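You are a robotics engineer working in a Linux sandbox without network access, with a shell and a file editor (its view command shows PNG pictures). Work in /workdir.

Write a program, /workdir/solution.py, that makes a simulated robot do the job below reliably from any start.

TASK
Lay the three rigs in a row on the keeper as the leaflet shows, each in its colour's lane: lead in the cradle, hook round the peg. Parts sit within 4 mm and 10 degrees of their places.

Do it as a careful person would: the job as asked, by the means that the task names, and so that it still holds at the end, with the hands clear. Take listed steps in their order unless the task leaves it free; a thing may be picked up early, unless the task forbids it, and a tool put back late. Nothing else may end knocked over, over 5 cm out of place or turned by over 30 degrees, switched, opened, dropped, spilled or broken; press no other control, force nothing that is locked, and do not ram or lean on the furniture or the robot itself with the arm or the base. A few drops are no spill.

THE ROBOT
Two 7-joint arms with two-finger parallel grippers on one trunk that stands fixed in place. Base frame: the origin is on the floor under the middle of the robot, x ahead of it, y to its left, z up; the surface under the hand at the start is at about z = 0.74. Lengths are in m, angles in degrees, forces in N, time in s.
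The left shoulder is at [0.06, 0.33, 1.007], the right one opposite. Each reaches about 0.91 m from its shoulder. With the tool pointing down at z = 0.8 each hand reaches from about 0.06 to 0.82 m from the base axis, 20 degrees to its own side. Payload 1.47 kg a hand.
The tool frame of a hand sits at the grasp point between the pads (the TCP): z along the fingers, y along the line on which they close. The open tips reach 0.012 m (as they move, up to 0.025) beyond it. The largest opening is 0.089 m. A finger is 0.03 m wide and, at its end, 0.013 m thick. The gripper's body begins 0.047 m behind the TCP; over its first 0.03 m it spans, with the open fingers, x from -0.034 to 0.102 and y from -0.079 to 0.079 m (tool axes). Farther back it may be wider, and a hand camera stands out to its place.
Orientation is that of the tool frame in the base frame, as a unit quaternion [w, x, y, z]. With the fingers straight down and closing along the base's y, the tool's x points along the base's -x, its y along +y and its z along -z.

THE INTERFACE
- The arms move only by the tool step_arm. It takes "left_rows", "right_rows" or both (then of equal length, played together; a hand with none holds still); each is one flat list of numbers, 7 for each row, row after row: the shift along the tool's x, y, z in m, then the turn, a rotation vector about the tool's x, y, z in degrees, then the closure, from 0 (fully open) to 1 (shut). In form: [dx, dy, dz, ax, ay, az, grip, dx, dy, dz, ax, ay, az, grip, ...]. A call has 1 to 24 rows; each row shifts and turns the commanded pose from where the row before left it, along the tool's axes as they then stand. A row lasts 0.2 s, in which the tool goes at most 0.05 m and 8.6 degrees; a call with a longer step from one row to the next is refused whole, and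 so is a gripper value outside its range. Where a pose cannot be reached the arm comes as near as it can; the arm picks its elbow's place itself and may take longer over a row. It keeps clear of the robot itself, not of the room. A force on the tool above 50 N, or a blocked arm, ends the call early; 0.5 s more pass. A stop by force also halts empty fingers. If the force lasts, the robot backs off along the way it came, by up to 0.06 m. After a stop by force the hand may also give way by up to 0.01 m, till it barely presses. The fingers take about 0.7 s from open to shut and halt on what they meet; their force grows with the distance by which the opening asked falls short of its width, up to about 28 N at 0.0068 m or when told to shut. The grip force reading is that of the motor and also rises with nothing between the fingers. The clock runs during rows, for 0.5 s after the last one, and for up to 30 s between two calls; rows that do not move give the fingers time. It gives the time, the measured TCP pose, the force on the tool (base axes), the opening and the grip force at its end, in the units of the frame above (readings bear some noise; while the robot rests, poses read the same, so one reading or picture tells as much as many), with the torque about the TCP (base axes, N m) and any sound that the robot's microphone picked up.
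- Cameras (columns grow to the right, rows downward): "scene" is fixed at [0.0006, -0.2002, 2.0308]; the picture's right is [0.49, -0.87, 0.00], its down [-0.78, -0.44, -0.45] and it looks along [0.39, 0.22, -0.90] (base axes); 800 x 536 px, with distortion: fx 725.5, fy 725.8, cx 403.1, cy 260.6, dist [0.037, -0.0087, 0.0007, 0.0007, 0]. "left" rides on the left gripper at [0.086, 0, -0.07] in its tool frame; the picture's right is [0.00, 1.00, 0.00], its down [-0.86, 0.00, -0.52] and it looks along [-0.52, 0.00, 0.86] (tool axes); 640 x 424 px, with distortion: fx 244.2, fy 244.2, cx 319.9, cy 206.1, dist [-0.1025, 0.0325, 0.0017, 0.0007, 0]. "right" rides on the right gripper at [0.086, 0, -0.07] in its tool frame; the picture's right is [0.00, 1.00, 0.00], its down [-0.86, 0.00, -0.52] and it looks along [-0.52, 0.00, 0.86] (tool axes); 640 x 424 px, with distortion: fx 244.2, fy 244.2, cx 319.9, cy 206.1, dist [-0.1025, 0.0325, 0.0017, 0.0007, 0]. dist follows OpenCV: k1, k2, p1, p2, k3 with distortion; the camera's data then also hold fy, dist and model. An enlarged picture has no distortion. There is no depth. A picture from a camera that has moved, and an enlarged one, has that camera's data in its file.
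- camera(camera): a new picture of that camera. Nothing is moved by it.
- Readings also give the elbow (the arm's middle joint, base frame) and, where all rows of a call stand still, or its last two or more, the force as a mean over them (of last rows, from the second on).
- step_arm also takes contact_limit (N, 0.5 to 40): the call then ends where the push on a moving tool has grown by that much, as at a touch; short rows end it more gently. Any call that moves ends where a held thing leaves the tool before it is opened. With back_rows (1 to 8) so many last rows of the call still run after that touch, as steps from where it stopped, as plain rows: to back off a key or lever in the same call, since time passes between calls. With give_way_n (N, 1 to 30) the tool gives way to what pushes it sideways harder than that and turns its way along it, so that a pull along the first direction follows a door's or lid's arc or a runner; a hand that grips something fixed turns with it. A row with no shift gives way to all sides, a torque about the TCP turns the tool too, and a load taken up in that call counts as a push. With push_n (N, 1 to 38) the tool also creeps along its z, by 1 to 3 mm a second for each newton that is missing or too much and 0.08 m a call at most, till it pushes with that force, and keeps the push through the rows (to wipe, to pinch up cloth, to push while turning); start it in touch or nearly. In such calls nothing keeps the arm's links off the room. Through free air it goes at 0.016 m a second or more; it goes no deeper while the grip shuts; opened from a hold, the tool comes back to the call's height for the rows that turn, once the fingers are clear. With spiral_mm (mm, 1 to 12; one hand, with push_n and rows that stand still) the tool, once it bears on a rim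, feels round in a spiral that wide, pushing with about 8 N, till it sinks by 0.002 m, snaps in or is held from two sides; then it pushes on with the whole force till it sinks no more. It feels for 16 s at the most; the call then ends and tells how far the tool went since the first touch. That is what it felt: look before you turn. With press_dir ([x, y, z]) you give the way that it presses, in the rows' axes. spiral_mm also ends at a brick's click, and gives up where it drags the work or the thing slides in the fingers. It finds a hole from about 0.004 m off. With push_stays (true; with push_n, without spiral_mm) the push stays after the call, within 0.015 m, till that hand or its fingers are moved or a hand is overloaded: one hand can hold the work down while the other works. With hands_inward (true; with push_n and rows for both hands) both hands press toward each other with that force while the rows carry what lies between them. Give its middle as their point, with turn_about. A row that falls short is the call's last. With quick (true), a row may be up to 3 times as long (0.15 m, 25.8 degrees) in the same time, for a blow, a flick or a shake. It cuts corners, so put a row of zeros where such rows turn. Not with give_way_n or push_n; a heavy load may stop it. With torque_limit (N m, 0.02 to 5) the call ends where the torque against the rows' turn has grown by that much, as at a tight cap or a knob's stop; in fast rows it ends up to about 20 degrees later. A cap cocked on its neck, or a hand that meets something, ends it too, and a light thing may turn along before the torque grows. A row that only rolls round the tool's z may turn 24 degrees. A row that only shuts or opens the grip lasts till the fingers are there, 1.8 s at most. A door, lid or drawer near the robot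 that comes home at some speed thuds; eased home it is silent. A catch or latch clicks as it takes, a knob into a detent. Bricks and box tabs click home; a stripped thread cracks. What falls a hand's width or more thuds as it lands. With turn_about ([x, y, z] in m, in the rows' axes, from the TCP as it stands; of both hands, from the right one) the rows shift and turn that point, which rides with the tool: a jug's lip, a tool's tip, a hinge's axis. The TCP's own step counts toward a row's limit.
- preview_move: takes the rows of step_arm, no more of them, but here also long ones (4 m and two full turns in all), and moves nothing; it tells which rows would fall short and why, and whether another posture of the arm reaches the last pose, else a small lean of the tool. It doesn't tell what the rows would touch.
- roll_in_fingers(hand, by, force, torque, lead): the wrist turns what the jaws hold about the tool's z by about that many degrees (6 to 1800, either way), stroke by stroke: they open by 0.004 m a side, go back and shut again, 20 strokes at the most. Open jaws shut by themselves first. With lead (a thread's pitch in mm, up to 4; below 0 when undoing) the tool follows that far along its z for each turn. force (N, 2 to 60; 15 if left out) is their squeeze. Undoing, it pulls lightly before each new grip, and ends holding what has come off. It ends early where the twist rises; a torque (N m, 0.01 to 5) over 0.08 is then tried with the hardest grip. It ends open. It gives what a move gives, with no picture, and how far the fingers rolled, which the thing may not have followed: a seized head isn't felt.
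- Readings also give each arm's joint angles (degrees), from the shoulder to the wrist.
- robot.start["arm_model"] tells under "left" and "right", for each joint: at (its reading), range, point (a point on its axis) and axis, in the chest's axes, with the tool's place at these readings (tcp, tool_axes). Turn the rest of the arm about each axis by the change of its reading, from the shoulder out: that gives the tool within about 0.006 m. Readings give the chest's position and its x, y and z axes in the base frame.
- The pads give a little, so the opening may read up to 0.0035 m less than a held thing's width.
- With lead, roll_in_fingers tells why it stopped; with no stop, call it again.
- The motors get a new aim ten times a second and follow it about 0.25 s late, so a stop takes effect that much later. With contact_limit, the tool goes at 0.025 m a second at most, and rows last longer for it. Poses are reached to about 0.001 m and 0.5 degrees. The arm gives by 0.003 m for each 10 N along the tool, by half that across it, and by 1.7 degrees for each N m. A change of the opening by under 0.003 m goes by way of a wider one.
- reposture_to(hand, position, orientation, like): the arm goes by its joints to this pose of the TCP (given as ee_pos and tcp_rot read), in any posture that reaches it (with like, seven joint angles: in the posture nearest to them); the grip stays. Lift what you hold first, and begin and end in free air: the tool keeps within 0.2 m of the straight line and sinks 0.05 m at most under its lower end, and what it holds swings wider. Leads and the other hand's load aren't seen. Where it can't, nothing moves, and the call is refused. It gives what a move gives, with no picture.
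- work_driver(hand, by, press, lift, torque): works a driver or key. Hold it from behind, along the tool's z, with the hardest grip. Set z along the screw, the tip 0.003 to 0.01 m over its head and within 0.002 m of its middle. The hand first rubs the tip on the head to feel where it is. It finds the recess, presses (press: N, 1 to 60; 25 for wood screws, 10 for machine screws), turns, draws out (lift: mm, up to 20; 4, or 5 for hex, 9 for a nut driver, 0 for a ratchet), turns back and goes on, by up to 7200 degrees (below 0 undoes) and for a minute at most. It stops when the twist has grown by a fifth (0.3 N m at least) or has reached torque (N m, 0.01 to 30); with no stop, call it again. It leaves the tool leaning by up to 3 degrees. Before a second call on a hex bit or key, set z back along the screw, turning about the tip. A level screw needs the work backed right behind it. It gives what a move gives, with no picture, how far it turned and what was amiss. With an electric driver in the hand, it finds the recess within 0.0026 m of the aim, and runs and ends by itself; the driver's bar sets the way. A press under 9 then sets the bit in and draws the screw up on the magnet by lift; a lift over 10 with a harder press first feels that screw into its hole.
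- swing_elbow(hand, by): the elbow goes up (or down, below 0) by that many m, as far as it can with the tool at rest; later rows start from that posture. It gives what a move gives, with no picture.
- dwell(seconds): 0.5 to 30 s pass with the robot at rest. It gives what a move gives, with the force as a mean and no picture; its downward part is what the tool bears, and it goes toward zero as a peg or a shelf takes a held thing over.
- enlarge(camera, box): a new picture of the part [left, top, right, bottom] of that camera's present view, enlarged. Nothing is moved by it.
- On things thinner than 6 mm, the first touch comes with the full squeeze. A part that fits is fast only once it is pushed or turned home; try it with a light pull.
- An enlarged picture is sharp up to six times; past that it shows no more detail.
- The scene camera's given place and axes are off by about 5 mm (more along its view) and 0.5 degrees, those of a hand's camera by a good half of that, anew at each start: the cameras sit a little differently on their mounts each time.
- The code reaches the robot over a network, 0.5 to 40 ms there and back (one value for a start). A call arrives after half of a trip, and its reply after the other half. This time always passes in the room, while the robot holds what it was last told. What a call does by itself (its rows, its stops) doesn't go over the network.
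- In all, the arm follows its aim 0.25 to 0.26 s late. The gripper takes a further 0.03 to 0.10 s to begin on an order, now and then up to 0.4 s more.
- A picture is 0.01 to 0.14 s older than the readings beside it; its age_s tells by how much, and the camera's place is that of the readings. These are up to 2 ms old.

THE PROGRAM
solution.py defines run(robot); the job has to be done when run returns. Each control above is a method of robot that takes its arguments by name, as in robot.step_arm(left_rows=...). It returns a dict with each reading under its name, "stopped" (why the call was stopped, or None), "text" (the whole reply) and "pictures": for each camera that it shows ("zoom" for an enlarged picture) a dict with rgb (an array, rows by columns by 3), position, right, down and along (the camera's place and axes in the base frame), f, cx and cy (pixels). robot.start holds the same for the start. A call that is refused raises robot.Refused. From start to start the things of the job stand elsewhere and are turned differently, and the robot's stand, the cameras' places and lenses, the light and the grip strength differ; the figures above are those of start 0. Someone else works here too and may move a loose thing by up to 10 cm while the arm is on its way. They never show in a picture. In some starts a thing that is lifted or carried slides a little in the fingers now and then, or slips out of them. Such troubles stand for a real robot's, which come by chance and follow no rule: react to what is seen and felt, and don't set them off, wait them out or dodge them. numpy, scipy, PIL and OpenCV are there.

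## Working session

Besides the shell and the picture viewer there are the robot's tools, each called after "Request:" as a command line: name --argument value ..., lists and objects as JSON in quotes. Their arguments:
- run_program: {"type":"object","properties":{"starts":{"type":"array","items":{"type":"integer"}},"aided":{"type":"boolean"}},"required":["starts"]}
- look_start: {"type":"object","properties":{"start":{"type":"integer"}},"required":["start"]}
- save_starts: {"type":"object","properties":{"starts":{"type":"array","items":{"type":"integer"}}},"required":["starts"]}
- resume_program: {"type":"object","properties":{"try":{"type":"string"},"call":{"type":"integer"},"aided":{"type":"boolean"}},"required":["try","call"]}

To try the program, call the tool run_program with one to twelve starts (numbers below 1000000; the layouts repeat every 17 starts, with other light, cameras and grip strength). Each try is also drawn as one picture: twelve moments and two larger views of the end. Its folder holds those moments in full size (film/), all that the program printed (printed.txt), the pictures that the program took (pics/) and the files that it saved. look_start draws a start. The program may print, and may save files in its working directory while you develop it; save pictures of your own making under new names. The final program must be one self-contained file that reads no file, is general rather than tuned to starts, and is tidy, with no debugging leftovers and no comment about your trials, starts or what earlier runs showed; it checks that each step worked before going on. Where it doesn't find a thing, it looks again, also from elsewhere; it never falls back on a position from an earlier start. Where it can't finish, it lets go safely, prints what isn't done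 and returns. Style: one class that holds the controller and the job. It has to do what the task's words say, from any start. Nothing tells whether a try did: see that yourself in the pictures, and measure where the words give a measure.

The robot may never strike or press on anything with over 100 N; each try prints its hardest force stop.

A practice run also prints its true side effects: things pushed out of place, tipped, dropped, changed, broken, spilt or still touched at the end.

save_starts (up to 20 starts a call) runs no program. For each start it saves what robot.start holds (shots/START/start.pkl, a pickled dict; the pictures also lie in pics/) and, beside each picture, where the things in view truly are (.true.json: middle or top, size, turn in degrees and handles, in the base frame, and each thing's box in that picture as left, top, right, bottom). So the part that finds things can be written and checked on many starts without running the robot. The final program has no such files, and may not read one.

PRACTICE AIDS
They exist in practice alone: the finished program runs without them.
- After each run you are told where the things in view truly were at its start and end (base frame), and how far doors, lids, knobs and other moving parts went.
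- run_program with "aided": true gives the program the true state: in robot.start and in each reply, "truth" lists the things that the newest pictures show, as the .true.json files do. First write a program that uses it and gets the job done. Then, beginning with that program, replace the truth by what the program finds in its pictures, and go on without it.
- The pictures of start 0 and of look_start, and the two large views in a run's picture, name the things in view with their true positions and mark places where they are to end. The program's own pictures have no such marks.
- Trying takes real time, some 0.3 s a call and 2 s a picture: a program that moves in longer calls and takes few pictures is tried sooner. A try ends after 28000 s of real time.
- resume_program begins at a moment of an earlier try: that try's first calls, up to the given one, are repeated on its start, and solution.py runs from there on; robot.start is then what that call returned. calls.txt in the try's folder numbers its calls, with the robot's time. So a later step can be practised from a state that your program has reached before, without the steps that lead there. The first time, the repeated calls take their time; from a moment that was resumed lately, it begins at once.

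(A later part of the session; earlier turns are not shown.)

View /workdir/runs/003_start1/leafz.png

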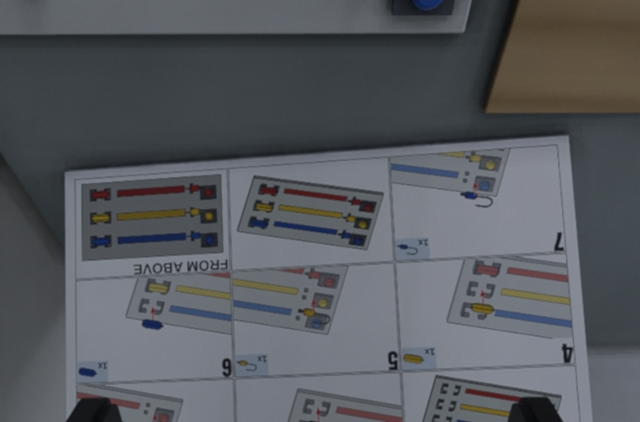

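View /workdir/runs/003_start1/leafs.png

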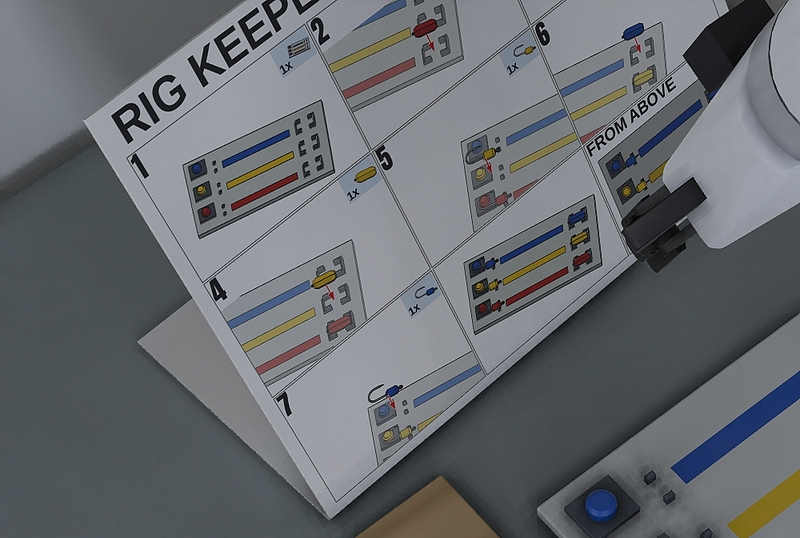

